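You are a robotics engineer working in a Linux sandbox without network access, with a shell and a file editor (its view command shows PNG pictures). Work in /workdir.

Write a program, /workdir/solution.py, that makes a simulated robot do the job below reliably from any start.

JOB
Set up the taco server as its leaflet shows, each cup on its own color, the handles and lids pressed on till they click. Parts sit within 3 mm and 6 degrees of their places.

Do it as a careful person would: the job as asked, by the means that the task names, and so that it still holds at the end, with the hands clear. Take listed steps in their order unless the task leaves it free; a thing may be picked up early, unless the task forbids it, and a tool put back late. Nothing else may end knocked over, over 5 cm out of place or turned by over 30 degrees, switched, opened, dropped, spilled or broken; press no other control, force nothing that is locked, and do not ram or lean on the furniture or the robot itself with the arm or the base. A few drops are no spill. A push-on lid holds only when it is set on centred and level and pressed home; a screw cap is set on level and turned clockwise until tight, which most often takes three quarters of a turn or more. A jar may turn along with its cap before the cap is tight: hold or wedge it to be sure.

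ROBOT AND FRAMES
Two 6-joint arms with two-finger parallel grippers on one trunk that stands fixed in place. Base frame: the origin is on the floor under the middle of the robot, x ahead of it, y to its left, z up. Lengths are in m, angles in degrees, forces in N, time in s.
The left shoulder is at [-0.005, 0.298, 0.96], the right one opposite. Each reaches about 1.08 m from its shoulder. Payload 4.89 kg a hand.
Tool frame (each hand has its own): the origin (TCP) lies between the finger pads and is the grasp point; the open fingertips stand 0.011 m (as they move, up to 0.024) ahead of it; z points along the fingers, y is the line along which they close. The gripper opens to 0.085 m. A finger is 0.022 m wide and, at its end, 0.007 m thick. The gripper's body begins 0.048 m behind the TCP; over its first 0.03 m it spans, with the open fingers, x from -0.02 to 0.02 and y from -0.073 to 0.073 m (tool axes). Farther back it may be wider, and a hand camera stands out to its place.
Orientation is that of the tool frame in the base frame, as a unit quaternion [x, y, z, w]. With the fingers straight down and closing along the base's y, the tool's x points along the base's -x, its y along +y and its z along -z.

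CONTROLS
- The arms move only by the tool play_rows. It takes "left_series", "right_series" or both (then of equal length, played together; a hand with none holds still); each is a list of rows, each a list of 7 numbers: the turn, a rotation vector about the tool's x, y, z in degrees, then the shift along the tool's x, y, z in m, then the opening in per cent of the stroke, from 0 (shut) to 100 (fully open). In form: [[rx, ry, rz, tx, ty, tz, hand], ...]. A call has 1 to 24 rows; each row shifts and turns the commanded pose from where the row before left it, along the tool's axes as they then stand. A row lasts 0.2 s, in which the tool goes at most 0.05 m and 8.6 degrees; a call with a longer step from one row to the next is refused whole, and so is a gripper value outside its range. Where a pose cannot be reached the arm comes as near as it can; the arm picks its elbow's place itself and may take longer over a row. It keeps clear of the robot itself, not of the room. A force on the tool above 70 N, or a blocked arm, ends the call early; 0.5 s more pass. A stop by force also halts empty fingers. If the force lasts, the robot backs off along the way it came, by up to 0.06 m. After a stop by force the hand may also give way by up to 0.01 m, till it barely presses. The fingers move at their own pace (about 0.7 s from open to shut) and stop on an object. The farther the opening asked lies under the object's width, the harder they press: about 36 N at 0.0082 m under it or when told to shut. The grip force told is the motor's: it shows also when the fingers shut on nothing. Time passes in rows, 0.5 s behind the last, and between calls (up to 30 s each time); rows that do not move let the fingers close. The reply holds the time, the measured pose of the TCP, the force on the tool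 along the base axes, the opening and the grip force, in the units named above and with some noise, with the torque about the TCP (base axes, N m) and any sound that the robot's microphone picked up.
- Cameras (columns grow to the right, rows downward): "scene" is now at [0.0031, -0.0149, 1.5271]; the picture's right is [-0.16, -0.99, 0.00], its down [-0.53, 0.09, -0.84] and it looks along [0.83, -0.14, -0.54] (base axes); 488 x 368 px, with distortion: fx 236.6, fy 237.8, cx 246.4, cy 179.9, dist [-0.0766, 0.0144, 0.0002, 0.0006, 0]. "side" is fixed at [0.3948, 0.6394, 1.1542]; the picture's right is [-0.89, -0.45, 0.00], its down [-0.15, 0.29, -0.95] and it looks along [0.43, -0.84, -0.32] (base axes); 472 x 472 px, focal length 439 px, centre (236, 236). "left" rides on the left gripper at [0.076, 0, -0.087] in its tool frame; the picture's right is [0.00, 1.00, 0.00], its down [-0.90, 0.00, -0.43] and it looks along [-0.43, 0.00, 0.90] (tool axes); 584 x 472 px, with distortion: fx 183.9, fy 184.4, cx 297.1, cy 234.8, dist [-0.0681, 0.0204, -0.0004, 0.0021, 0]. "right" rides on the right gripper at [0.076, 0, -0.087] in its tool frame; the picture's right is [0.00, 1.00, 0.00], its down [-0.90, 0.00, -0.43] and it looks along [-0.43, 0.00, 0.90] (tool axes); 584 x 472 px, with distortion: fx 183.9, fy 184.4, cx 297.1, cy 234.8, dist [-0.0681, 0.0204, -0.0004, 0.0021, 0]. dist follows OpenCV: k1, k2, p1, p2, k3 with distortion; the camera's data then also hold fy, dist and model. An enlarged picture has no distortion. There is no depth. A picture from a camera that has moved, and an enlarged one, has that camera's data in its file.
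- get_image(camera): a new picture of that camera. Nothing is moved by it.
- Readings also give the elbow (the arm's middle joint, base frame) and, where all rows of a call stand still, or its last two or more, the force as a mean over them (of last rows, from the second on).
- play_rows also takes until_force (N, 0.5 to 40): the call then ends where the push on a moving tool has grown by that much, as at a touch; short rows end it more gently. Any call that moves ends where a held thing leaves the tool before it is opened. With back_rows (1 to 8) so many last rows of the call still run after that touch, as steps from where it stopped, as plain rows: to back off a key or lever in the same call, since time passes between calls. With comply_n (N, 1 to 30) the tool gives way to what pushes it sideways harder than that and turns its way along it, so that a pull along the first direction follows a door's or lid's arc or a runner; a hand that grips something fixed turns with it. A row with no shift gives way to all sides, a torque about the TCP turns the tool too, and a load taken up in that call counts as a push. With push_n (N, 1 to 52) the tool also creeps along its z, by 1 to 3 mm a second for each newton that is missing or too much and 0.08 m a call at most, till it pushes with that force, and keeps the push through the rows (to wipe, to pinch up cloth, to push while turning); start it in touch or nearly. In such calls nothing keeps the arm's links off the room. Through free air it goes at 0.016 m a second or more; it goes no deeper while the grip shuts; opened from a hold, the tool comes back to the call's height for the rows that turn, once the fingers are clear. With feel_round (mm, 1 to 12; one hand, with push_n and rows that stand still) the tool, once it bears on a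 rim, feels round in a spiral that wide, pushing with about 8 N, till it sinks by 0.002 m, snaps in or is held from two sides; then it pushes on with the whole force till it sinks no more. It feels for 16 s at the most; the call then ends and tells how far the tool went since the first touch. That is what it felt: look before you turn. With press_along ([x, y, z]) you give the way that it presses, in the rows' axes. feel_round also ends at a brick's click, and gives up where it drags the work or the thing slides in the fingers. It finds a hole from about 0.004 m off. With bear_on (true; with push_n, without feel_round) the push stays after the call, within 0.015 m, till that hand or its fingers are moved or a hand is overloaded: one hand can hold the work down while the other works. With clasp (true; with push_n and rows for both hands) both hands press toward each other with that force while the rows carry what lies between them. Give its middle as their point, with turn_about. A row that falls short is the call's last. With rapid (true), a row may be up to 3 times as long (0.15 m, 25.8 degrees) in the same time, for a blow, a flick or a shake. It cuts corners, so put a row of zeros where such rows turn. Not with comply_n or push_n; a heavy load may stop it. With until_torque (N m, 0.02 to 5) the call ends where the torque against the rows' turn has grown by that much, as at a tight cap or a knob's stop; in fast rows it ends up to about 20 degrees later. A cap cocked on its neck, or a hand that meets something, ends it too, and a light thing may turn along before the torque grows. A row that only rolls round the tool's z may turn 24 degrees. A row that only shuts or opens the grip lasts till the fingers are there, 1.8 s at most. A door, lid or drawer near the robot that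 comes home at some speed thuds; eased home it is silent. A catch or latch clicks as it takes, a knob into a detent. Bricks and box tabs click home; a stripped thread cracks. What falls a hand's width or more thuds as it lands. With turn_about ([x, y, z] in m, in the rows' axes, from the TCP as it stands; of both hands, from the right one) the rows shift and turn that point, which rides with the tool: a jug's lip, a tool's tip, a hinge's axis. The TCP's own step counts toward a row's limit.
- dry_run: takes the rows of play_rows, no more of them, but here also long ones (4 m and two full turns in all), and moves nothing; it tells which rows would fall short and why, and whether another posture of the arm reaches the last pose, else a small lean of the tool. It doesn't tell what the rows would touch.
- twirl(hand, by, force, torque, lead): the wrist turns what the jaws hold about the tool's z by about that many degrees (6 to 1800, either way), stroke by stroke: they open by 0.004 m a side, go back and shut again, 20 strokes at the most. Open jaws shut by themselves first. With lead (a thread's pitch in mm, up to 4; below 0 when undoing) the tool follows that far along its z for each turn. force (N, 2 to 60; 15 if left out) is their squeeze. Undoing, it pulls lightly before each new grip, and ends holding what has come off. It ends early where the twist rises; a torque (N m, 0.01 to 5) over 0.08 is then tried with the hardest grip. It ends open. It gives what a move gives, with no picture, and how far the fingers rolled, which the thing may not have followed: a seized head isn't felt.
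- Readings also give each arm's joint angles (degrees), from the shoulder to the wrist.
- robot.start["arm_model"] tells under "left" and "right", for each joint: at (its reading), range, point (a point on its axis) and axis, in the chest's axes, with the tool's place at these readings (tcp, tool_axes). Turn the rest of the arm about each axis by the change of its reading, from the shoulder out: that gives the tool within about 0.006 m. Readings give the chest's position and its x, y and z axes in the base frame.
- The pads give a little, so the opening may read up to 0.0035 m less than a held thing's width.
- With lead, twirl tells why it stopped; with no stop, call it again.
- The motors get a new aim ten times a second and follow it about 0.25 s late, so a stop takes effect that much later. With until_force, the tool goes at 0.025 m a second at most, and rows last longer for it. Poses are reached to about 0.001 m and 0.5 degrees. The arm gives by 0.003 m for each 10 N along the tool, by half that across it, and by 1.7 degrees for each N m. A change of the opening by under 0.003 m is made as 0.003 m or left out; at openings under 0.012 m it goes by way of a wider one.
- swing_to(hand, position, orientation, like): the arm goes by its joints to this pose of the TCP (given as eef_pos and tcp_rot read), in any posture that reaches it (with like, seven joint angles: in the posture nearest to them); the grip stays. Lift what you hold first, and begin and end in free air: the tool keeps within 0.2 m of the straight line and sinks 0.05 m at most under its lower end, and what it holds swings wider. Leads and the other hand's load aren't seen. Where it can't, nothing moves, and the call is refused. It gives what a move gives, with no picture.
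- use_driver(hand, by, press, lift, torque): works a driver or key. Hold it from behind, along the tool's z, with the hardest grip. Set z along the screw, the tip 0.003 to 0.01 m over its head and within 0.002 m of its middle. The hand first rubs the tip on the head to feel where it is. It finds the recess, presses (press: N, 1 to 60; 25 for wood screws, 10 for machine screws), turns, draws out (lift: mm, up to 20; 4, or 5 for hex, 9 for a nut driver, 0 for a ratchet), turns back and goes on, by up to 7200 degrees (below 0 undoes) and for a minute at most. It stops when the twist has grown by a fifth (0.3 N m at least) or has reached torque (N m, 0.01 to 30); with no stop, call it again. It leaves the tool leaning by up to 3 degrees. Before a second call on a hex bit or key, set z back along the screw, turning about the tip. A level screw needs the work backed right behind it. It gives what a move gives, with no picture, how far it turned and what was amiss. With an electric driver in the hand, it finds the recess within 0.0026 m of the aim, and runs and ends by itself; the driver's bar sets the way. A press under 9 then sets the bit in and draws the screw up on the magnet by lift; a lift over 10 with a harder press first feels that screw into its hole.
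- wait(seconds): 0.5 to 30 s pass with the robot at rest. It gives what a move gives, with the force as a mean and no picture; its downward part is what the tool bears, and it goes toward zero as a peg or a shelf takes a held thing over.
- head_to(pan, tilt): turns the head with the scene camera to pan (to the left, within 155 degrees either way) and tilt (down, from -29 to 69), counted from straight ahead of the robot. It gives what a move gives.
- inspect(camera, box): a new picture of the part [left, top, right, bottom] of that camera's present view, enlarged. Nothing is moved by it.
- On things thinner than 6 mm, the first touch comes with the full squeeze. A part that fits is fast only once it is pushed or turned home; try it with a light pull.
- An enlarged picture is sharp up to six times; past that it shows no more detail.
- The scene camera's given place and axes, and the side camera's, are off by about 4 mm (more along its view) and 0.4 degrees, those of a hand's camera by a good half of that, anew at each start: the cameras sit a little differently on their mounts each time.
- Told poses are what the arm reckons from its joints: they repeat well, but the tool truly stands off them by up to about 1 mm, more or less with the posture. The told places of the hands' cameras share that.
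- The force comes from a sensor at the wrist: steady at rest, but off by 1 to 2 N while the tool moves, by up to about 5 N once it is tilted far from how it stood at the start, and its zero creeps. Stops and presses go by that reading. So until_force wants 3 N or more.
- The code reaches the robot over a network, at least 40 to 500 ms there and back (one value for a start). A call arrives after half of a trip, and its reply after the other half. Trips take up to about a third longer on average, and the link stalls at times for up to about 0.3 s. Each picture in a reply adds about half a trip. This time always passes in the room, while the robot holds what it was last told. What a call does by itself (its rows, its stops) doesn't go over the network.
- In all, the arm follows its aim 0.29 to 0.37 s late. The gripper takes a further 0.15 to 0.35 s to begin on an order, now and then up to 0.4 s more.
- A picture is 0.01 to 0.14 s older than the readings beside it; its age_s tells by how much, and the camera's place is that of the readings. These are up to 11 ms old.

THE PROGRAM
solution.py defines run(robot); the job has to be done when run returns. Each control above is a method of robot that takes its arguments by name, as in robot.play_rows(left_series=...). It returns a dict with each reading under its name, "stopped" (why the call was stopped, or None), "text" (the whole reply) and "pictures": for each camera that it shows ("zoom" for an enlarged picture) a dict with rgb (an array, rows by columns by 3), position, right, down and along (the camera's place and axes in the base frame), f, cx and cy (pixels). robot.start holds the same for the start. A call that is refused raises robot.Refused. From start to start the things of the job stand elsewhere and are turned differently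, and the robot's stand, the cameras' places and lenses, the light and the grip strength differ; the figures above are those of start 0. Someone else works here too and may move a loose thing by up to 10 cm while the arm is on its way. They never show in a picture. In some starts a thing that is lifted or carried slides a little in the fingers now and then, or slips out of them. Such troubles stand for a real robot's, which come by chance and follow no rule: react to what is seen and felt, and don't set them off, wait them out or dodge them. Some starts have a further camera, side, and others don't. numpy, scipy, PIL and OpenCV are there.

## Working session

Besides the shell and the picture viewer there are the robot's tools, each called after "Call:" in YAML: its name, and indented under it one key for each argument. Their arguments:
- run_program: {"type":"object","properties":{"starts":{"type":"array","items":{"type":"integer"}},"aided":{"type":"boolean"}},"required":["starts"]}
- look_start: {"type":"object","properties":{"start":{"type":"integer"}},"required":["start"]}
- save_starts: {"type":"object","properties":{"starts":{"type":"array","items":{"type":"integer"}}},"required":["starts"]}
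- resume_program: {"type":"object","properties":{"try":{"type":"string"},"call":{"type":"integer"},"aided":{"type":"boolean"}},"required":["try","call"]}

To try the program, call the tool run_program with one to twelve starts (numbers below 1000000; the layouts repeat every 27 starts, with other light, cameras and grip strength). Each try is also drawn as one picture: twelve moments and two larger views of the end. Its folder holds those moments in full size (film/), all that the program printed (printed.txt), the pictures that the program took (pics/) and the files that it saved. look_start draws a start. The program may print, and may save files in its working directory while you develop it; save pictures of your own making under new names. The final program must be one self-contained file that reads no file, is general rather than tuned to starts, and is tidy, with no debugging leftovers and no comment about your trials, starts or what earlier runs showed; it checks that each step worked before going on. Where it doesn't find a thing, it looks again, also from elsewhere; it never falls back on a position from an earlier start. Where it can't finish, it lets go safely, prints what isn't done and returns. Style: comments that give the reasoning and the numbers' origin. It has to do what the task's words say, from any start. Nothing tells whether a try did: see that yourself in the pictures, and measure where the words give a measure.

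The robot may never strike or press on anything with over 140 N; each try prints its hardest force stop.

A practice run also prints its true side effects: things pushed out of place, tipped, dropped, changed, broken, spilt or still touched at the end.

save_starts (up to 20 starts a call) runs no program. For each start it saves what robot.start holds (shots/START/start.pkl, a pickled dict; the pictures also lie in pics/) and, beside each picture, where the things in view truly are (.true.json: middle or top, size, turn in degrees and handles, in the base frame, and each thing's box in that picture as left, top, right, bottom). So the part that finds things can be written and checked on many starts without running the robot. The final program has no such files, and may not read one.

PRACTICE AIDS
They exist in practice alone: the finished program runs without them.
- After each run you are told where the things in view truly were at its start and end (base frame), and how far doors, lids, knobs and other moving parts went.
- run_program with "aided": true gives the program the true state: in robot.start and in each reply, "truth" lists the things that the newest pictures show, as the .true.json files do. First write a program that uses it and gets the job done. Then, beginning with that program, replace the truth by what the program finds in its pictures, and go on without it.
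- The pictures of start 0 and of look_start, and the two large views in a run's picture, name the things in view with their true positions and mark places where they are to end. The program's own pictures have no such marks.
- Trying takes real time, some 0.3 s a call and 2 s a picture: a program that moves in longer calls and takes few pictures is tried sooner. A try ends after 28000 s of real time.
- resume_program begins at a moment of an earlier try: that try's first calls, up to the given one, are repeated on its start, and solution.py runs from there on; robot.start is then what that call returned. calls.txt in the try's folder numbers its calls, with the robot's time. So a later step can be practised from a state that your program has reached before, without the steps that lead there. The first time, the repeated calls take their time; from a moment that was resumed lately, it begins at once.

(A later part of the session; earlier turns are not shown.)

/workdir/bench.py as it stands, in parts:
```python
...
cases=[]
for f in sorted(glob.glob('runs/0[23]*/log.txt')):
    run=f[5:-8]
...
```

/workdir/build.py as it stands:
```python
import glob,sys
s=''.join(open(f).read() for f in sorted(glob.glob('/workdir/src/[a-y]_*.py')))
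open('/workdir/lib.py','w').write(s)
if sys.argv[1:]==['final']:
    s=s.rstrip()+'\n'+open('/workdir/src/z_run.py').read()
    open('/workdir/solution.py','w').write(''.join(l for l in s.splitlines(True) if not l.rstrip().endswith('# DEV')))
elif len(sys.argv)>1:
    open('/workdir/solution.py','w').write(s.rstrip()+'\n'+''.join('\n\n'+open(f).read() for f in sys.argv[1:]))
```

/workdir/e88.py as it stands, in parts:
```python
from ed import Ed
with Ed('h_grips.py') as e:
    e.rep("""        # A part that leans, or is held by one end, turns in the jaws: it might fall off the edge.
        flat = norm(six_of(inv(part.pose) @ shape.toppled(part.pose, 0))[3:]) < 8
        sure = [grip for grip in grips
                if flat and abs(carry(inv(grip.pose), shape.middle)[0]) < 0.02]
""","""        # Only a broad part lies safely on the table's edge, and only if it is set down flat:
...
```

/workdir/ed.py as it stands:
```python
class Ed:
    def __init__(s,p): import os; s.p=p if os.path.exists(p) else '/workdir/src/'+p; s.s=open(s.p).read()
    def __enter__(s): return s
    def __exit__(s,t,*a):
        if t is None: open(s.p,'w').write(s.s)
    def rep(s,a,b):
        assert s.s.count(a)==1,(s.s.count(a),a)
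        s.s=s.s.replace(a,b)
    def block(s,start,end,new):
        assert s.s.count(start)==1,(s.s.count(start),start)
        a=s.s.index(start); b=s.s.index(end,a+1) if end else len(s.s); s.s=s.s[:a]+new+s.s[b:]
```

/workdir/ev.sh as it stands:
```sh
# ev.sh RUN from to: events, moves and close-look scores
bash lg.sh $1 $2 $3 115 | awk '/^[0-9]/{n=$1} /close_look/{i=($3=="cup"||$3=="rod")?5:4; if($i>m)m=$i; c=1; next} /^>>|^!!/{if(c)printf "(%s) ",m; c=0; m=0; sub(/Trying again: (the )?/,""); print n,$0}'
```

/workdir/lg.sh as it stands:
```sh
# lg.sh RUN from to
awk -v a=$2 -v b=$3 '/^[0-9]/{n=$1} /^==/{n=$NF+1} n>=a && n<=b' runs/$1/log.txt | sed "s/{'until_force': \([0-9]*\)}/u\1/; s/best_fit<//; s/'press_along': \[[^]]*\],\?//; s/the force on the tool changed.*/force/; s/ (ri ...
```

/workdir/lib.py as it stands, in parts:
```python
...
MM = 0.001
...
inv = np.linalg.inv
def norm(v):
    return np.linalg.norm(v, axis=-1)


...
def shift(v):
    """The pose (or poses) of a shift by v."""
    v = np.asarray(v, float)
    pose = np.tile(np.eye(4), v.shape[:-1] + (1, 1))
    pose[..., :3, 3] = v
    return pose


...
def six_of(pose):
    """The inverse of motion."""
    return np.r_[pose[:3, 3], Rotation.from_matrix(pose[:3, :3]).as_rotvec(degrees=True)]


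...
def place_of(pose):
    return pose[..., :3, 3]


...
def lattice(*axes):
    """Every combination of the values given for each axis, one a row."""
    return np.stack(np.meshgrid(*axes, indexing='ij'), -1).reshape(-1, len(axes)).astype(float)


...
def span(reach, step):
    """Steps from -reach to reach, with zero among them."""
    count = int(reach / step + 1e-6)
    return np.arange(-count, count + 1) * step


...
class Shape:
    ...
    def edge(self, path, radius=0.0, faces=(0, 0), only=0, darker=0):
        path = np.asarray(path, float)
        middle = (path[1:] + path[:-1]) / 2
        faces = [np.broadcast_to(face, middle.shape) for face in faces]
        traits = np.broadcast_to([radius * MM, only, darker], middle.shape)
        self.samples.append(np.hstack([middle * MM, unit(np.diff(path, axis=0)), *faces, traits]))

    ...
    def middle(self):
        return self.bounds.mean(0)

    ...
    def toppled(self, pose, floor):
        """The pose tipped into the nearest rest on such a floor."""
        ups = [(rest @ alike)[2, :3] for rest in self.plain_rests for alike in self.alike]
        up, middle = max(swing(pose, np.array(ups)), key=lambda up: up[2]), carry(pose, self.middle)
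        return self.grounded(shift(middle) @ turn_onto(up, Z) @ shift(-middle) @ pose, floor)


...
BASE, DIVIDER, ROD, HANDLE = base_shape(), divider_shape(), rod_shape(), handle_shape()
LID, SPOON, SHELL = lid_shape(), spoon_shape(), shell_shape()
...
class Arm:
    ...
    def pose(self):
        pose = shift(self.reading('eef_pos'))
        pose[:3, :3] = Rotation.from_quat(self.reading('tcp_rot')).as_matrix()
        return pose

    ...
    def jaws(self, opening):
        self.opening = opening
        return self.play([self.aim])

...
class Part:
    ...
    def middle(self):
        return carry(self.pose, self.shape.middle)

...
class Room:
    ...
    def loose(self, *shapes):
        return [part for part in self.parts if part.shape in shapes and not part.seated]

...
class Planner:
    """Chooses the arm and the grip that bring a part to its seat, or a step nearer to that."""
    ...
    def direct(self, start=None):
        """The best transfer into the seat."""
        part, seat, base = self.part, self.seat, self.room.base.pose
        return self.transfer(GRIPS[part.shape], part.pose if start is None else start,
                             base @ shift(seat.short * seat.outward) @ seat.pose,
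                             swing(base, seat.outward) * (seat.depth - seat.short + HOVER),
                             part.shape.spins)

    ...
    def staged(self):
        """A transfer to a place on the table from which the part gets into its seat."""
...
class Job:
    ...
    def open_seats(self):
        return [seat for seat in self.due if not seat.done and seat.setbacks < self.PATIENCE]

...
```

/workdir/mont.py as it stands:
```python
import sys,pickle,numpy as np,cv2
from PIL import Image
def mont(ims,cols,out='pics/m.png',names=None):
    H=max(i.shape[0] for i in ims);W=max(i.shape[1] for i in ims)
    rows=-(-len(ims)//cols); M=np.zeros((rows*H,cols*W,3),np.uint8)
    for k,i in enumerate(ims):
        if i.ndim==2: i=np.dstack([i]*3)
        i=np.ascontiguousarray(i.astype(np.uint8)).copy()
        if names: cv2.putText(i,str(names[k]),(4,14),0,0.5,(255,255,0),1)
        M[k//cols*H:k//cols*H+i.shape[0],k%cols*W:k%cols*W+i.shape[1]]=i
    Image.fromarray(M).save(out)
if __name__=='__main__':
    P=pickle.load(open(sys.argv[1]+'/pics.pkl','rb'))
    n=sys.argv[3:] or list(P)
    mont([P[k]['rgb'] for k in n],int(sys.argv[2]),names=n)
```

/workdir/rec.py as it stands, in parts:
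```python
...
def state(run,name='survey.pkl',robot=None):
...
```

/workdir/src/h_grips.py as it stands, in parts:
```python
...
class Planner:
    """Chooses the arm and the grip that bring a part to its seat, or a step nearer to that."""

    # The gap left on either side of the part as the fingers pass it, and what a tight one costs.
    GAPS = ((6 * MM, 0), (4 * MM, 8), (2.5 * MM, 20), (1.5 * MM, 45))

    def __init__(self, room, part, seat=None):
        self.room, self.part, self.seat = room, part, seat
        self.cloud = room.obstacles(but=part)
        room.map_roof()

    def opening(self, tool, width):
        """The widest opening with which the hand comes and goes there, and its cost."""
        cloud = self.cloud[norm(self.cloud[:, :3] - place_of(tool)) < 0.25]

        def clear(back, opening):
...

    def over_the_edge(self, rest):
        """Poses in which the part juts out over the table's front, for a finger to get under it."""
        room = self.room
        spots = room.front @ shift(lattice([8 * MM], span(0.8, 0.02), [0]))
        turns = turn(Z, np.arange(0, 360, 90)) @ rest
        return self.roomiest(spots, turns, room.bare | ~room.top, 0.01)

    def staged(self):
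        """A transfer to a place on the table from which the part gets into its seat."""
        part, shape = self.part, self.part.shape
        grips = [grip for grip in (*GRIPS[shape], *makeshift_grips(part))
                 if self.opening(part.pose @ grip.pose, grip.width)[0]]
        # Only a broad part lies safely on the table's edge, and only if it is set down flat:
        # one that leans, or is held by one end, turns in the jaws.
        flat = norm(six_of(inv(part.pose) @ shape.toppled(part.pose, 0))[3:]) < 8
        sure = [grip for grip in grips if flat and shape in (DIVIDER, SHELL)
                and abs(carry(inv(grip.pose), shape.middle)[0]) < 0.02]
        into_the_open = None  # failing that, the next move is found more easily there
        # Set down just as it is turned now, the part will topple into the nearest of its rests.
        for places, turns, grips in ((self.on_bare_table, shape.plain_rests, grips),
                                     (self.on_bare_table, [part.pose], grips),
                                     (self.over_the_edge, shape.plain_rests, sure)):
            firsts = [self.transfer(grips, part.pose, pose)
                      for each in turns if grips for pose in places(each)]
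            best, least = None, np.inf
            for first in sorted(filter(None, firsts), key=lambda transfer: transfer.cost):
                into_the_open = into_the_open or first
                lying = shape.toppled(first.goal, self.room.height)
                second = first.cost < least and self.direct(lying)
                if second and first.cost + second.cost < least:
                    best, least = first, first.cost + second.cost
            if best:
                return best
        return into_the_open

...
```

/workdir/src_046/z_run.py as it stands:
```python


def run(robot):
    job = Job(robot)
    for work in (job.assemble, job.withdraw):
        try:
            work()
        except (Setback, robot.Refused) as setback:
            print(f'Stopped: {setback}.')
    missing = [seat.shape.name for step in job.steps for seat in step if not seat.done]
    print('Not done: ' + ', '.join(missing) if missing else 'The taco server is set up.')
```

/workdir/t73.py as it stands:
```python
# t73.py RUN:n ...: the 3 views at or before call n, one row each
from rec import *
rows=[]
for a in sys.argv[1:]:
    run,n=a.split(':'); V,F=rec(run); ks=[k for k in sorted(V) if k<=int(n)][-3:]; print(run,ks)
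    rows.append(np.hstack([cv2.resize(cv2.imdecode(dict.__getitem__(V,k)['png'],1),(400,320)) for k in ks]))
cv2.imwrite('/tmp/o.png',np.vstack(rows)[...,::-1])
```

```bash
cd /workdir; grep -B1 " edge(" runs/0[34]*/log.txt | grep -v "^--" | cut -c1-170 | paste - - | sed 's/runs\///g; s/\/log.txt//g' | grep -v divider | awk '{$4="";print}' | cut -c1-170
```

```text
033_start45- misfit shell  58.4 -29.3] 88.4 033_start45:>> shell tilt 85 at [ 0.82 -0.108 0.757] edge(r w54 t21>31 c147) 24s
034_start54-== handle 164  handle tilt 94 at [0.944 0.158 0.746] edge(l w10 t30>30 c120) 12s
034_start54- misfit handle  1.4 -7. ] 94.4 034_start54:>> handle tilt 94 at [ 0.776 -0.41 0.766] edge(r w74 t0>0 c2) 24s
034_start56- misfit shell  60.3 -27.6] 84.0 034_start56:>> shell tilt 84 at [ 0.813 -0.127 0.759] edge(r w53 t21>16 c159) 15s
034_start56- misfit shell  74.6 -26. ] 100.2 034_start56:>> shell tilt 99 at [ 0.828 -0.128 0.761] edge(r w44 t20>29 c178) 47s
034_start56- misfit shell  76.8 -29. ] 86.9 034_start56:>> shell tilt 85 at [ 0.83 -0.128 0.758] edge(r w49 t21>29 c182) 12s
039_start70-== handle 165  handle tilt 94 at [ 0.981 -0.164 0.746] edge(r w74 t15>15 c12) 12s
039_start70- misfit handle  269.7 -26.5] 113.7 039_start70:>> handle tilt 94 at [ 0.982 -0.168 0.746] edge(r w74 t23>22 c36) 14s
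040_start84- misfit handle  207.5 -26.5] 102.3 040_start84:>> handle tilt 94 at [ 0.96 -0.105 0.746] edge(r w10 t40>40 c183) 11s
040_start88-== handle 420  handle tilt 94 at [ 1.062 -0.112 0.745] edge(r w10 t38>37 c117) 9s
040_start89- fit shell  0.37 [94, 107, 90, 66] [ 0.1 -0.3 0.2 0.8 0. -0.5] 040_start89:>> shell tilt 80 at [ 0.681 -0.721 0.753] edge(r w54 t22>22 c143) 10s
041_start97-== handle 292  handle tilt 95 at [ 0.981 -0.165 0.746] edge(r w74 t15>15 c13) 21s
041_start97- fit shell  0.33 [87, 102, 100, 93] [ 0. 0.4 0. -4. -0. 2.5] 041_start97:>> shell tilt 80 at [ 0.806 -0.181 0.772] edge(r w54 t10>11 c146) 168s
043_start99- fit shell  0.34 [108, 95, 107, 97] [-0. 0.1 -0. 2.8 -0. -1.7] 043_start99:>> shell tilt 80 at [ 0.745 -0.598 0.753] edge(r w54 t22>22 c144) 22s
043_start99- misfit shell  11.9 -35.5] 79.9 043_start99:>> shell tilt 80 at [ 0.745 -0.598 0.753] edge(r w54 t22>22 c159) 22s
047_start169-== handle 163  handle tilt 94 at [ 1.061 -0.111 0.747] edge(r w10 t37>38 c118) 10s
```

```bash
cd /workdir; bash ev.sh 039_start70 160 260 | cut -c1-160; cat > t89.py <<'E'
from rec import *
import time
# t89 RUN N SHAPE: chain of staged moves
job=state(sys.argv[1],'job%s.pkl'%sys.argv[2]); room=job.room
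seat=job.open_seats()[0]
def show(m,tr,t): print('  ',m,tr and (tr.arm.side,'w%.0f c%.0f'%(tr.grip.width*1e3,tr.cost),(part.pose@tr.grip.pose)[:3,2],place_of(tr.goal),'z',tr.goal[:3,2]),'%.0fs'%(time.time()-t))
for part in room.loose(seat.shape):
    print(part.middle, part.pose[:3,2])
    for i in range(4):
        pl=Planner(room,part,seat)
        t=time.time(); tr=pl.direct(); show('direct',tr,t)
        if tr: break
        t=time.time(); tr=pl.staged(); show('staged',tr,t)
        if not tr: break
        part.pose=part.shape.toppled(tr.goal,room.height)
E
python3 t89.py 039_start70 165; python3 t89.py 041_start97 292; python3 t89.py 034_start54 164
```

```text
165 >> handle tilt 94 at [ .981 -.164 .746] edge(r w74 t15>15 c12) 12s
171 !! handle did not come along.
(.76) 195 >> handle tilt 94 at [ .982 -.168 .746] edge(r w74 t23>22 c36) 14s
(.82) 225 >> handle tilt 94 at [.592 .08 .746] seat(r w10 t72>22 c43) 0s
251 >> white cup tilt 0 at [ .687 -.563 .759] seat(r w54 t0>0 c0) 1s
[ 0.98 -0.16  0.75] [ 0.93  0.35 -0.08]
   direct None 0s
   staged ('right', 'w74 c9', array([ 0.24,  0.09, -0.97]), array([ 0.73, -0.71,  0.75]), 'z', array([ 0.71, -0.71, -0.08])) 8s
   direct None 0s
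   staged ('right', 'w74 c8', array([ 0.18, -0.18, -0.97]), array([ 0.73, -0.71,  0.75]), 'z', array([ 0.71, -0.71, -0.08])) 8s
   direct None 0s
   staged ('right', 'w74 c8', array([ 0.18, -0.18, -0.97]), array([ 0.73, -0.71,  0.75]), 'z', array([ 0.71, -0.71, -0.08])) 8s
   direct None 0s
   staged ('right', 'w74 c8', array([ 0.18, -0.18, -0.97]), array([ 0.73, -0.71,  0.75]), 'z', array([ 0.71, -0.71, -0.08])) 8s
[ 0.98 -0.17  0.75] [ 0.93  0.35 -0.08]
   direct None 0s
   staged ('right', 'w74 c9', array([ 0.24,  0.09, -0.97]), array([ 0.75, -0.63,  0.75]), 'z', array([ 0.71, -0.71, -0.08])) 8s
   direct None 0s
   staged ('right', 'w74 c1', array([ 0., -0., -1.]), array([ 0.75, -0.63,  0.75]), 'z', array([ 0.71, -0.71, -0.08])) 8s
   direct None 0s
   staged ('right', 'w74 c1', array([ 0., -0., -1.]), array([ 0.75, -0.63,  0.75]), 'z', array([ 0.71, -0.71, -0.08])) 8s
   direct None 0s
   staged ('right', 'w74 c1', array([ 0., -0., -1.]), array([ 0.75, -0.63,  0.75]), 'z', array([ 0.71, -0.71, -0.08])) 8s
[0.94 0.16 0.75] [-0.96  0.25 -0.08]
   direct None 0s
   staged ('right', 'w10 c208', array([ 0.22,  0.61, -0.76]), array([ 0.79, -0.5 ,  0.75]), 'z', array([ 1.  ,  0.  , -0.08])) 7s
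   direct None 0s
   staged ('right', 'w74 c1', array([ 0.,  0., -1.]), array([ 0.79, -0.5 ,  0.75]), 'z', array([ 1.  ,  0.  , -0.08])) 8s
   direct None 0s
   staged ('right', 'w74 c1', array([ 0.,  0., -1.]), array([ 0.79, -0.5 ,  0.75]), 'z', array([ 1.  ,  0.  , -0.08])) 8s
   direct None 0s
   staged ('right', 'w74 c1', array([ 0.,  0., -1.]), array([ 0.79, -0.5 ,  0.75]), 'z', array([ 1.  ,  0.  , -0.08])) 8s
```

```bash
cd /workdir; cat > e89.py <<'E'
from ed import Ed
with Ed('h_grips.py') as e:
    e.rep("""        # Only a broad part lies safely on the table's edge, and only if it is set down flat:
        # one that leans, or is held by one end, turns in the jaws.
        flat = norm(six_of(inv(part.pose) @ shape.toppled(part.pose, 0))[3:]) < 8
        sure = [grip for grip in grips if flat and shape in (DIVIDER, SHELL)
""","""        # A part that leans, or is held by one end, turns in the jaws: it might fall off the edge.
        flat = norm(six_of(inv(part.pose) @ shape.toppled(part.pose, 0))[3:]) < 8
        sure = [grip for grip in grips if flat and shape in self.INSETS
""")
    e.rep('''    def over_the_edge(self, rest):
        """Poses in which the part juts out over the table's front, for a finger to get under it."""
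        room = self.room
        spots = room.front @ shift(lattice([8 * MM], span(0.8, 0.02), [0]))
''','''    def at_the_front(self, rest):
        """Poses at the table's front edge, where the hand can come in level with the part."""
        room = self.room
        spots = room.front @ shift(lattice([self.INSETS[self.part.shape]], span(0.8, 0.02), [0]))
''')
    e.rep("(self.over_the_edge,","(self.at_the_front,")
    e.rep('''    GAPS = ((6 * MM, 0), (4 * MM, 8), (2.5 * MM, 20), (1.5 * MM, 45))
''','''    GAPS = ((6 * MM, 0), (4 * MM, 8), (2.5 * MM, 20), (1.5 * MM, 45))
    # From the table's edge to a part's middle. Broad parts jut out, for a finger to get under them.
    INSETS = {DIVIDER: 8 * MM, SHELL: 8 * MM, HANDLE: 50 * MM}
''')
E
python3 e89.py; grep -n "over_the_edge" *.py src/*.py | grep -v "^e[0-9]\|^lib\|^final\|^solution\|^exlib"; python3 build.py; python3 t89.py 039_start70 165; python3 t89.py 041_start97 292; python3 t89.py 034_start54 164; python3 t89.py 047_start169 163
```

```text
t88.py:9:for r in DIVIDER.plain_rests+[part.pose]: print(len(list(pl.on_bare_table(r))),len(list(pl.over_the_edge(r))))
[ 0.98 -0.16  0.75] [ 0.93  0.35 -0.08]
   direct None 0s
   staged ('right', 'w74 c12', array([ 0.24,  0.09, -0.97]), array([0.65, 0.18, 0.75]), 'z', array([-1.  ,  0.  , -0.08])) 10s
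   direct ('right', 'w74 c88', array([ 0.78, -0.  , -0.63]), array([ 0.73, -0.48,  0.76]), 'z', array([-0.,  0.,  1.])) 0s
[ 0.98 -0.17  0.75] [ 0.93  0.35 -0.08]
   direct None 0s
   staged ('right', 'w74 c12', array([ 0.24,  0.09, -0.97]), array([0.65, 0.18, 0.75]), 'z', array([-1.  ,  0.  , -0.08])) 10s
   direct ('right', 'w74 c87', array([ 0.78, -0.  , -0.63]), array([ 0.73, -0.49,  0.76]), 'z', array([-0.,  0.,  1.])) 0s
[0.94 0.16 0.75] [-0.96  0.25 -0.08]
   direct None 0s
   staged ('left', 'w10 c121', array([ 0.13,  0.48, -0.87]), array([ 0.65, -0.12,  0.75]), 'z', array([-1.  , -0.  , -0.08])) 8s
   direct ('right', 'w74 c86', array([ 0.78,  0.  , -0.63]), array([ 0.77, -0.41,  0.76]), 'z', array([0., 0., 1.])) 0s
[ 1.06 -0.11  0.75] [-0.03  1.   -0.07]
   direct None 0s
   staged ('right', 'w10 c117', array([ 0.61,  0.02, -0.79]), array([ 0.65, -0.36,  0.75]), 'z', array([-1.  , -0.  , -0.08])) 7s
   direct ('right', 'w74 c82', array([ 0.78,  0.  , -0.63]), array([ 0.77, -0.48,  0.76]), 'z', array([-0.,  0.,  1.])) 0s
```

```bash
cd /workdir; python3 build.py dev_log.py dev_job.py; df -h . | tail -1; du -sh runs; cat chk.py
```

```text
/dev/vda        252G   21G   61G  26% /
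19G	runs
# chk.py RUNPREFIX: worst true offset (mm, deg) of the listed parts in the last picture
import pickle,glob,sys,numpy as np
W={'sour':-64,'sals':0,'guac':64}
P={'rack':[(x,0,776) for x in(-112,-68,-24,20)],'taco':[(x,0,787) for x in(-90,-46,-2)],'tie ':[(-42,69,785.5)],'dip ':[(120,y,791) for y in W.values()],'carr':[(x,0,774) for x in(-148,148)],**{k:[(76,y,770)] for k,y in W.items()}}
for d in sorted(glob.glob('runs/%s*'%sys.argv[1])):
    h=open(sorted(glob.glob(d+'/views*.pkl'))[-1],'rb')
    while h.peek(1): T=pickle.load(h)['truth']
    g=lambda t:np.array(t[[k for k in t if 'middle' in k or 'cent' in k][0]]); y=lambda t:t[[k for k in t if 'turn' in k or 'yaw' in k][0]]
    b=[t for t in T if 'base' in t['name']][0]; a=np.radians(y(b)); R=np.array([[np.cos(a),np.sin(a),0],[-np.sin(a),np.cos(a),0],[0,0,1]]); o=[]
    for t in T:
        k=t['name'][:4]
        if t is b or k not in P: continue
        p=R@(g(t)-g(b)*(1,1,0))*1e3; o.append((min(np.linalg.norm(p-q) for q in P[k]),abs((y(t)-y(b)+90)%180-90)*(k in('rack','taco','dip ','carr')),k))
    print(d[5:],len(o),'%.1f %s'%max(o)[::2],'%.0f'%max(e[1] for e in o),end=' | ')
```

Call:
run_program:
  starts: [174,175,176,177,178,196]
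  aided: true

```text
start 174: the program ran to its end; ended at 961 s after 463 calls; force stops 0; side effects: none; picture: runs/048_start174/film.png
truly, at the start (base frame, m): taco server base middle [0.729, -0.378, 0.75], turned -88.0 degrees; rack divider middle [0.702, -0.034, 0.77], turned -82.0 degrees; rack divider middle [0.707, -0.07, 0.77], turned -82.0 degrees; rack divider middle [0.713, -0.106, 0.77], turned -82.0 degrees; rack divider middle [0.718, -0.141, 0.77], turned -82.0 degrees; taco shell middle [0.896, -0.033, 0.775], turned -91.0 degrees; taco shell middle [0.895, -0.087, 0.775], turned -91.0 degrees; taco shell middle [0.894, -0.141, 0.775], turned -91.0 degrees; tie rod middle [0.923, -0.397, 0.766], turned 175.0 degrees; guacamole cup middle [0.793, -0.637, 0.759], turned 26.0 degrees; dip spoon middle [0.958, -0.46, 0.79], turned -95.0 degrees; salsa cup middle [0.905, -0.616, 0.759], turned -39.0 degrees; dip spoon middle [0.954, -0.495, 0.79], turned -95.0 degrees; sour cream cup middle [0.809, -0.79, 0.759], turned -69.0 degrees; dip spoon middle [0.951, -0.53, 0.79], turned -95.0 degrees; carrying handle middle [0.974, -0.286, 0.771], turned -5.0 degrees
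truly, at the end (base frame, m): taco server base middle [0.729, -0.379, 0.75], turned -88.0 degrees; rack divider middle [0.729, -0.399, 0.776], turned -88.0 degrees; rack divider middle [0.728, -0.355, 0.776], turned -88.0 degrees; rack divider middle [0.726, -0.311, 0.776], turned -88.0 degrees; rack divider middle [0.724, -0.267, 0.776], turned -88.0 degrees; taco shell middle [0.725, -0.289, 0.787], turned -88.0 degrees; taco shell middle [0.728, -0.376, 0.787], turned -88.0 degrees; taco shell middle [0.726, -0.333, 0.787], turned -88.0 degrees; tie rod middle [0.796, -0.334, 0.785], turned -178.0 degrees; guacamole cup middle [0.797, -0.453, 0.77], turned 11.0 degrees; dip spoon middle [0.669, -0.501, 0.791], turned -87.0 degrees; salsa cup middle [0.733, -0.455, 0.77], turned -31.0 degrees; dip spoon middle [0.797, -0.496, 0.791], turned -88.0 degrees; sour cream cup middle [0.668, -0.457, 0.77], turned -26.0 degrees; dip spoon middle [0.733, -0.499, 0.791], turned -88.0 degrees; carrying handle middle [0.734, -0.527, 0.774], turned -88.0 degrees
463 ALL DONE |

start 175: the program ran to its end; ended at 1630 s after 768 calls; force stops 0; side effects: none; picture: runs/048_start175/film.png
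truly, at the start (base frame, m): taco server base middle [0.716, -0.31, 0.75], turned 90.0 degrees; rack divider middle [0.732, 0.019, 0.77], turned -93.0 degrees; rack divider middle [0.73, -0.017, 0.77], turned -93.0 degrees; rack divider middle [0.728, -0.053, 0.77], turned -93.0 degrees; rack divider middle [0.726, -0.089, 0.77], turned -93.0 degrees; taco shell middle [0.884, 0.077, 0.767], turned 95.0 degrees; taco shell middle [0.892, -0.045, 0.775], turned -83.0 degrees; taco shell middle [0.898, -0.099, 0.775], turned -83.0 degrees; tie rod middle [0.908, -0.34, 0.766], turned -180.0 degrees; guacamole cup middle [0.655, -0.585, 0.759], turned 83.0 degrees; dip spoon middle [0.948, -0.4, 0.79], turned -90.0 degrees; salsa cup middle [0.948, -0.606, 0.759], turned -176.0 degrees; dip spoon middle [0.948, -0.435, 0.79], turned -90.0 degrees; sour cream cup middle [0.817, -0.532, 0.759], turned 172.0 degrees; dip spoon middle [0.948, -0.47, 0.79], turned -90.0 degrees; carrying handle middle [0.971, -0.194, 0.769], turned 28.0 degrees
truly, at the end (base frame, m): taco server base middle [0.716, -0.31, 0.75], turned 90.0 degrees; rack divider middle [0.716, -0.378, 0.776], turned 90.0 degrees; rack divider middle [0.716, -0.423, 0.776], turned 90.0 degrees; rack divider middle [0.716, -0.334, 0.776], turned 90.0 degrees; rack divider middle [0.715, -0.291, 0.776], turned 90.0 degrees; taco shell middle [0.715, -0.4, 0.787], turned 90.0 degrees; taco shell middle [0.716, -0.312, 0.787], turned -90.0 degrees; taco shell middle [0.716, -0.356, 0.787], turned -90.0 degrees; tie rod middle [0.647, -0.353, 0.785], turned 0.0 degrees; guacamole cup middle [0.652, -0.234, 0.77], turned 138.0 degrees; dip spoon middle [0.78, -0.19, 0.791], turned 90.0 degrees; salsa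 cup middle [0.716, -0.234, 0.77], turned -157.0 degrees; dip spoon middle [0.652, -0.19, 0.791], turned 90.0 degrees; sour cream cup middle [0.78, -0.234, 0.77], turned -165.0 degrees; dip spoon middle [0.716, -0.19, 0.791], turned 90.0 degrees; carrying handle middle [0.716, -0.162, 0.774], turned 90.0 degrees
56 held thing left tool. | 126 held thing left tool. | 282 held thing left tool. | 470 spoon did not come along. | 543 base is not where it was. | 768 ALL DONE |

start 176: the program ran to its end; ended at 986 s after 447 calls; force stops 0; side effects: none; picture: runs/048_start176/film.png
truly, at the start (base frame, m): taco server base middle [0.77, -0.323, 0.75], turned -88.0 degrees; rack divider middle [0.72, -0.006, 0.77], turned -90.0 degrees; rack divider middle [0.72, -0.042, 0.77], turned -90.0 degrees; rack divider middle [0.72, -0.078, 0.77], turned -90.0 degrees; rack divider middle [0.72, -0.114, 0.77], turned -90.0 degrees; taco shell middle [0.716, 0.063, 0.767], turned -89.0 degrees; taco shell middle [0.902, -0.063, 0.775], turned -86.0 degrees; taco shell middle [0.934, -0.114, 0.775], turned -83.0 degrees; tie rod middle [0.908, -0.34, 0.766], turned -180.0 degrees; guacamole cup middle [0.686, -0.543, 0.759], turned -140.0 degrees; dip spoon middle [0.948, -0.4, 0.79], turned -90.0 degrees; salsa cup middle [0.793, -0.73, 0.759], turned 127.0 degrees; dip spoon middle [0.948, -0.435, 0.79], turned -90.0 degrees; sour cream cup middle [0.666, -0.646, 0.759], turned 142.0 degrees; dip spoon middle [0.948, -0.47, 0.79], turned -90.0 degrees; carrying handle middle [0.993, -0.299, 0.765], turned 7.0 degrees
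truly, at the end (base frame, m): taco server base middle [0.77, -0.323, 0.75], turned -88.0 degrees; rack divider middle [0.772, -0.342, 0.776], turned -88.0 degrees; rack divider middle [0.77, -0.299, 0.776], turned -88.0 degrees; rack divider middle [0.768, -0.255, 0.776], turned -88.0 degrees; rack divider middle [0.765, -0.211, 0.776], turned -87.0 degrees; taco shell middle [0.769, -0.277, 0.787], turned -88.0 degrees; taco shell middle [0.77, -0.321, 0.787], turned -87.0 degrees; taco shell middle [0.766, -0.233, 0.787], turned -88.0 degrees; tie rod middle [0.838, -0.277, 0.785], turned 3.0 degrees; guacamole cup middle [0.838, -0.396, 0.77], turned -151.0 degrees; dip spoon middle [0.712, -0.445, 0.791], turned -87.0 degrees; salsa cup middle [0.774, -0.398, 0.77], turned 166.0 degrees; dip spoon middle [0.776, -0.443, 0.791], turned -88.0 degrees; sour cream cup middle [0.71, -0.401, 0.77], turned 165.0 degrees; dip spoon middle [0.84, -0.44, 0.791], turned -88.0 degrees; carrying handle middle [0.764, -0.175, 0.774], turned 92.0 degrees
447 ALL DONE |

start 177: the program ran to its end; ended at 966 s after 492 calls; force stops 0; side effects: none; picture: runs/048_start177/film.png
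truly, at the start (base frame, m): taco server base middle [0.721, -0.34, 0.75], turned -86.0 degrees; rack divider middle [0.713, 0.035, 0.77], turned -86.0 degrees; rack divider middle [0.715, 0.0, 0.77], turned -86.0 degrees; rack divider middle [0.717, -0.036, 0.77], turned -86.0 degrees; rack divider middle [0.72, -0.072, 0.77], turned -86.0 degrees; taco shell middle [0.888, 0.013, 0.775], turned -92.0 degrees; taco shell middle [0.927, 0.074, 0.767], turned 87.0 degrees; taco shell middle [0.884, -0.095, 0.775], turned -92.0 degrees; tie rod middle [0.908, -0.34, 0.766], turned -180.0 degrees; guacamole cup middle [0.637, -0.572, 0.759], turned 115.0 degrees; dip spoon middle [0.948, -0.4, 0.79], turned -90.0 degrees; salsa cup middle [0.957, -0.549, 0.759], turned 61.0 degrees; dip spoon middle [0.948, -0.435, 0.79], turned -90.0 degrees; sour cream cup middle [0.749, -0.696, 0.759], turned 73.0 degrees; dip spoon middle [0.948, -0.47, 0.79], turned -90.0 degrees; carrying handle middle [0.948, -0.225, 0.771], turned 0.0 degrees
truly, at the end (base frame, m): taco server base middle [0.721, -0.34, 0.75], turned -86.0 degrees; rack divider middle [0.722, -0.36, 0.776], turned -86.0 degrees; rack divider middle [0.719, -0.316, 0.776], turned -85.0 degrees; rack divider middle [0.715, -0.273, 0.776], turned -85.0 degrees; rack divider middle [0.712, -0.229, 0.776], turned -85.0 degrees; taco shell middle [0.72, -0.338, 0.787], turned -85.0 degrees; taco shell middle [0.713, -0.25, 0.787], turned 95.0 degrees; taco shell middle [0.717, -0.294, 0.787], turned -85.0 degrees; tie rod middle [0.786, -0.293, 0.785], turned -175.0 degrees; guacamole cup middle [0.791, -0.411, 0.77], turned 103.0 degrees; dip spoon middle [0.73, -0.46, 0.791], turned -85.0 degrees; salsa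 cup middle [0.727, -0.416, 0.77], turned 84.0 degrees; dip spoon middle [0.794, -0.455, 0.791], turned -85.0 degrees; sour cream cup middle [0.664, -0.421, 0.77], turned 142.0 degrees; dip spoon middle [0.667, -0.465, 0.791], turned -85.0 degrees; carrying handle middle [0.709, -0.193, 0.774], turned -85.0 degrees
203 white cup is not where it was. | 321 lid needs another grip. | 492 ALL DONE |

start 178: the program ran to its end; ended at 974 s after 512 calls; force stops 0; side effects: none; picture: runs/048_start178/film.png
truly, at the start (base frame, m): taco server base middle [0.721, -0.338, 0.75], turned -87.0 degrees; rack divider middle [0.693, -0.023, 0.77], turned -85.0 degrees; rack divider middle [0.696, -0.059, 0.77], turned -85.0 degrees; rack divider middle [0.699, -0.095, 0.77], turned -85.0 degrees; rack divider middle [0.702, -0.131, 0.77], turned -85.0 degrees; taco shell middle [0.879, 0.044, 0.775], turned -78.0 degrees; taco shell middle [0.89, -0.009, 0.775], turned -78.0 degrees; taco shell middle [0.689, 0.069, 0.767], turned -103.0 degrees; tie rod middle [0.908, -0.34, 0.766], turned -180.0 degrees; guacamole cup middle [0.943, -0.683, 0.759], turned -87.0 degrees; dip spoon middle [0.948, -0.4, 0.79], turned -90.0 degrees; salsa cup middle [0.846, -0.568, 0.759], turned -178.0 degrees; dip spoon middle [0.948, -0.435, 0.79], turned -90.0 degrees; sour cream cup middle [0.686, -0.564, 0.759], turned -10.0 degrees; dip spoon middle [0.948, -0.47, 0.79], turned -90.0 degrees; carrying handle middle [0.948, -0.225, 0.771], turned 0.0 degrees
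truly, at the end (base frame, m): taco server base middle [0.721, -0.339, 0.75], turned -87.0 degrees; rack divider middle [0.722, -0.358, 0.776], turned -87.0 degrees; rack divider middle [0.719, -0.314, 0.776], turned -87.0 degrees; rack divider middle [0.718, -0.27, 0.776], turned -87.0 degrees; rack divider middle [0.715, -0.226, 0.776], turned -87.0 degrees; taco shell middle [0.716, -0.249, 0.787], turned -87.0 degrees; taco shell middle [0.721, -0.337, 0.787], turned -88.0 degrees; taco shell middle [0.719, -0.292, 0.787], turned -87.0 degrees; tie rod middle [0.788, -0.293, 0.785], turned -177.0 degrees; guacamole cup middle [0.789, -0.411, 0.77], turned -80.0 degrees; dip spoon middle [0.663, -0.461, 0.791], turned -87.0 degrees; salsa cup middle [0.726, -0.414, 0.77], turned -174.0 degrees; dip spoon middle [0.727, -0.458, 0.791], turned -87.0 degrees; sour cream cup middle [0.661, -0.418, 0.77], turned 5.0 degrees; dip spoon middle [0.791, -0.455, 0.791], turned -87.0 degrees; carrying handle middle [0.713, -0.191, 0.774], turned -87.0 degrees
170 handle did not come along. | 512 ALL DONE |

start 196: the program ran to its end; ended at 1024 s after 464 calls; force stops 0; side effects: none; picture: runs/048_start196/film.png
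truly, at the start (base frame, m): taco server base middle [0.765, -0.33, 0.75], turned -90.0 degrees; rack divider middle [0.704, -0.013, 0.77], turned -87.0 degrees; rack divider middle [0.706, -0.049, 0.77], turned -87.0 degrees; rack divider middle [0.709, -0.085, 0.77], turned -87.0 degrees; rack divider middle [0.711, -0.121, 0.77], turned -87.0 degrees; taco shell middle [0.72, 0.057, 0.767], turned -100.0 degrees; taco shell middle [0.882, -0.064, 0.775], turned -93.0 degrees; taco shell middle [0.879, -0.118, 0.775], turned -93.0 degrees; tie rod middle [0.922, -0.388, 0.766], turned -173.0 degrees; guacamole cup middle [0.673, -0.688, 0.759], turned -71.0 degrees; dip spoon middle [0.969, -0.442, 0.79], turned -83.0 degrees; salsa cup middle [0.816, -0.601, 0.759], turned -42.0 degrees; dip spoon middle [0.974, -0.477, 0.79], turned -83.0 degrees; sour cream cup middle [0.819, -0.728, 0.759], turned 79.0 degrees; dip spoon middle [0.978, -0.512, 0.79], turned -83.0 degrees; carrying handle middle [1.062, -0.111, 0.747], turned 92.0 degrees
truly, at the end (base frame, m): taco server base middle [0.765, -0.331, 0.75], turned -90.0 degrees; rack divider middle [0.765, -0.351, 0.776], turned -90.0 degrees; rack divider middle [0.765, -0.307, 0.776], turned -90.0 degrees; rack divider middle [0.765, -0.263, 0.776], turned -90.0 degrees; rack divider middle [0.764, -0.219, 0.776], turned -90.0 degrees; taco shell middle [0.764, -0.329, 0.787], turned -90.0 degrees; taco shell middle [0.763, -0.24, 0.787], turned -89.0 degrees; taco shell middle [0.765, -0.284, 0.787], turned -89.0 degrees; tie rod middle [0.834, -0.289, 0.785], turned -180.0 degrees; guacamole cup middle [0.83, -0.407, 0.77], turned -73.0 degrees; dip spoon middle [0.829, -0.451, 0.791], turned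 -89.0 degrees; salsa cup middle [0.765, -0.407, 0.77], turned -35.0 degrees; dip spoon middle [0.765, -0.451, 0.791], turned -89.0 degrees; sour cream cup middle [0.702, -0.408, 0.77], turned 112.0 degrees; dip spoon middle [0.701, -0.451, 0.791], turned -89.0 degrees; carrying handle middle [0.765, -0.479, 0.774], turned 90.0 degrees
464 ALL DONE |
```

```bash
cd /workdir; python3 chk.py 048; echo; bash ev.sh 048_start178 160 260 | cut -c1-160; bash lg.sh 048_start178 164 172 | cut -c1-160; bash ev.sh 048_start175 460 620 | cut -c1-160; bash ev.sh 048_start196 160 220 | cut -c1-160
```

```text
048_start174 15 1.4 guac 1 | 048_start175 15 1.4 rack 0 | 048_start176 15 2.0 dip  1 | 048_start177 15 1.8 carr 1 | 048_start178 15 1.4 sals 1 | 048_start196 15 2.2 taco 1 | 
164 >> handle tilt 94 at [ .981 -.165 .746] table(r w74 t15>15 c11) 13s
170 !! handle did not come along.
(.69) 194 >> handle tilt 94 at [ .984 -.171 .746] table(r w74 t23>23 c34) 9s
(.79) 226 >> handle tilt 94 at [ .741 -.661 .746] seat(r w10 t57>37 c157) 0s
251 >> white cup tilt 0 at [ .686 -.564 .759] seat(r w54 t0>0 c0) 1s
164 r 5 .0 [.7136, -.1898, .8799] F [.4, -.5, -.1] w .0 32.7 
== handle 164
>> handle tilt 94 at [ .981 -.165 .746] table(r w74 t15>15 c11) 13s
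 misfit handle [-669.6 -61.4 -25.9] 12.9
165 r 14 10.0 [.9711, -.1696, .8084] F [-.6, .0, 1.1] w .0851 .0 
 fit handle look .73 [66] [ .2 .2 -.7 0. 0. 0. ]
 fit handle look .73 [65] [ .2 .2 -.9 .1 -.3 .1]
167 r 4 10.0 [.9703, -.1691, .8075] F [-.3, -.2, .7] w .0851 .1 
168 r 4 10.0 u10 [.9823, -.165, .7589] F [-.1, -.8, 1.5] w .0851 .1 
169 r 1 74.8 [.9823, -.165, .7594] F [-1.0, -.8, 3.1] w .0741 37.7 
170 r 5 74.8 [.9824, -.1648, .7814] F [-.4, -.3, 1.0] w .0621 .0 stopped in row 4: the held thing left the tool 
!! Trying again: the handle did not come along.
171 r 4 74.8 [.9824, -.1648, .7814] F [-.2, -.3, .7] w .0621 .0 
172 r 1 10.0 [.9824, -.1648, .7814] F [.1, -.1, .8] w .0851 .2 
462 >> spoon tilt 0 at [ .948 -.399 .79 ] seat(r w4 t0>0 c6) 0s
470 !! spoon did not come along.
(.77) 492 >> spoon tilt 1 at [ .947 -.4 .79 ] seat(r w4 t1>0 c21) 0s
508 >> spoon tilt 0 at [ .948 -.469 .79 ] seat(r w4 t0>0 c6) 0s
524 >> spoon tilt 0 at [ .948 -.434 .79 ] seat(r w4 t0>0 c6) 0s
541 !! base is not where it was.
(.85) 598 >> spoon tilt 114 at [ .972 -.429 .758] table(r w8 t5>24 c143) 12s
162 >> handle tilt 94 at [ 1.061 -.112 .747] table(r w10 t37>37 c118) 8s
175 >> handle tilt 94 at [ .632 -.341 .747] seat(r w74 t51>43 c82) 0s
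197 >> white cup tilt 0 at [ .82 -.729 .76 ] seat(r w54 t22>22 c16) 1s
213 >> red cup tilt 0 at [ .816 -.602 .76 ] seat(r w54 t0>0 c0) 1s
```

```bash
cd /workdir; bash ev.sh 041_start97 290 340 | cut -c1-160; for r in runs/*_start{16,43,70,97}; do echo $r; grep -c "left the tool" $r/log.txt; done; python3 t73.py 048_start178:167 048_start178:194
```

```text
292 >> handle tilt 95 at [ .981 -.165 .746] edge(r w74 t15>15 c13) 21s
304 >> handle tilt 94 at [.595 .081 .751] seat(r w10 t72>22 c43) 0s
306 !! handle needs another grip.
309 >> handle tilt 100 at [.591 .078 .75 ] seat(r w10 t70>30 c67) 0s
runs/026_start16
0
runs/*_start43
runs/039_start70
1
runs/041_start97
2
048_start178 [158, 159, 166]
048_start178 [190, 192, 193]grep: runs/*_start43/log.txt: No such file or directory
```

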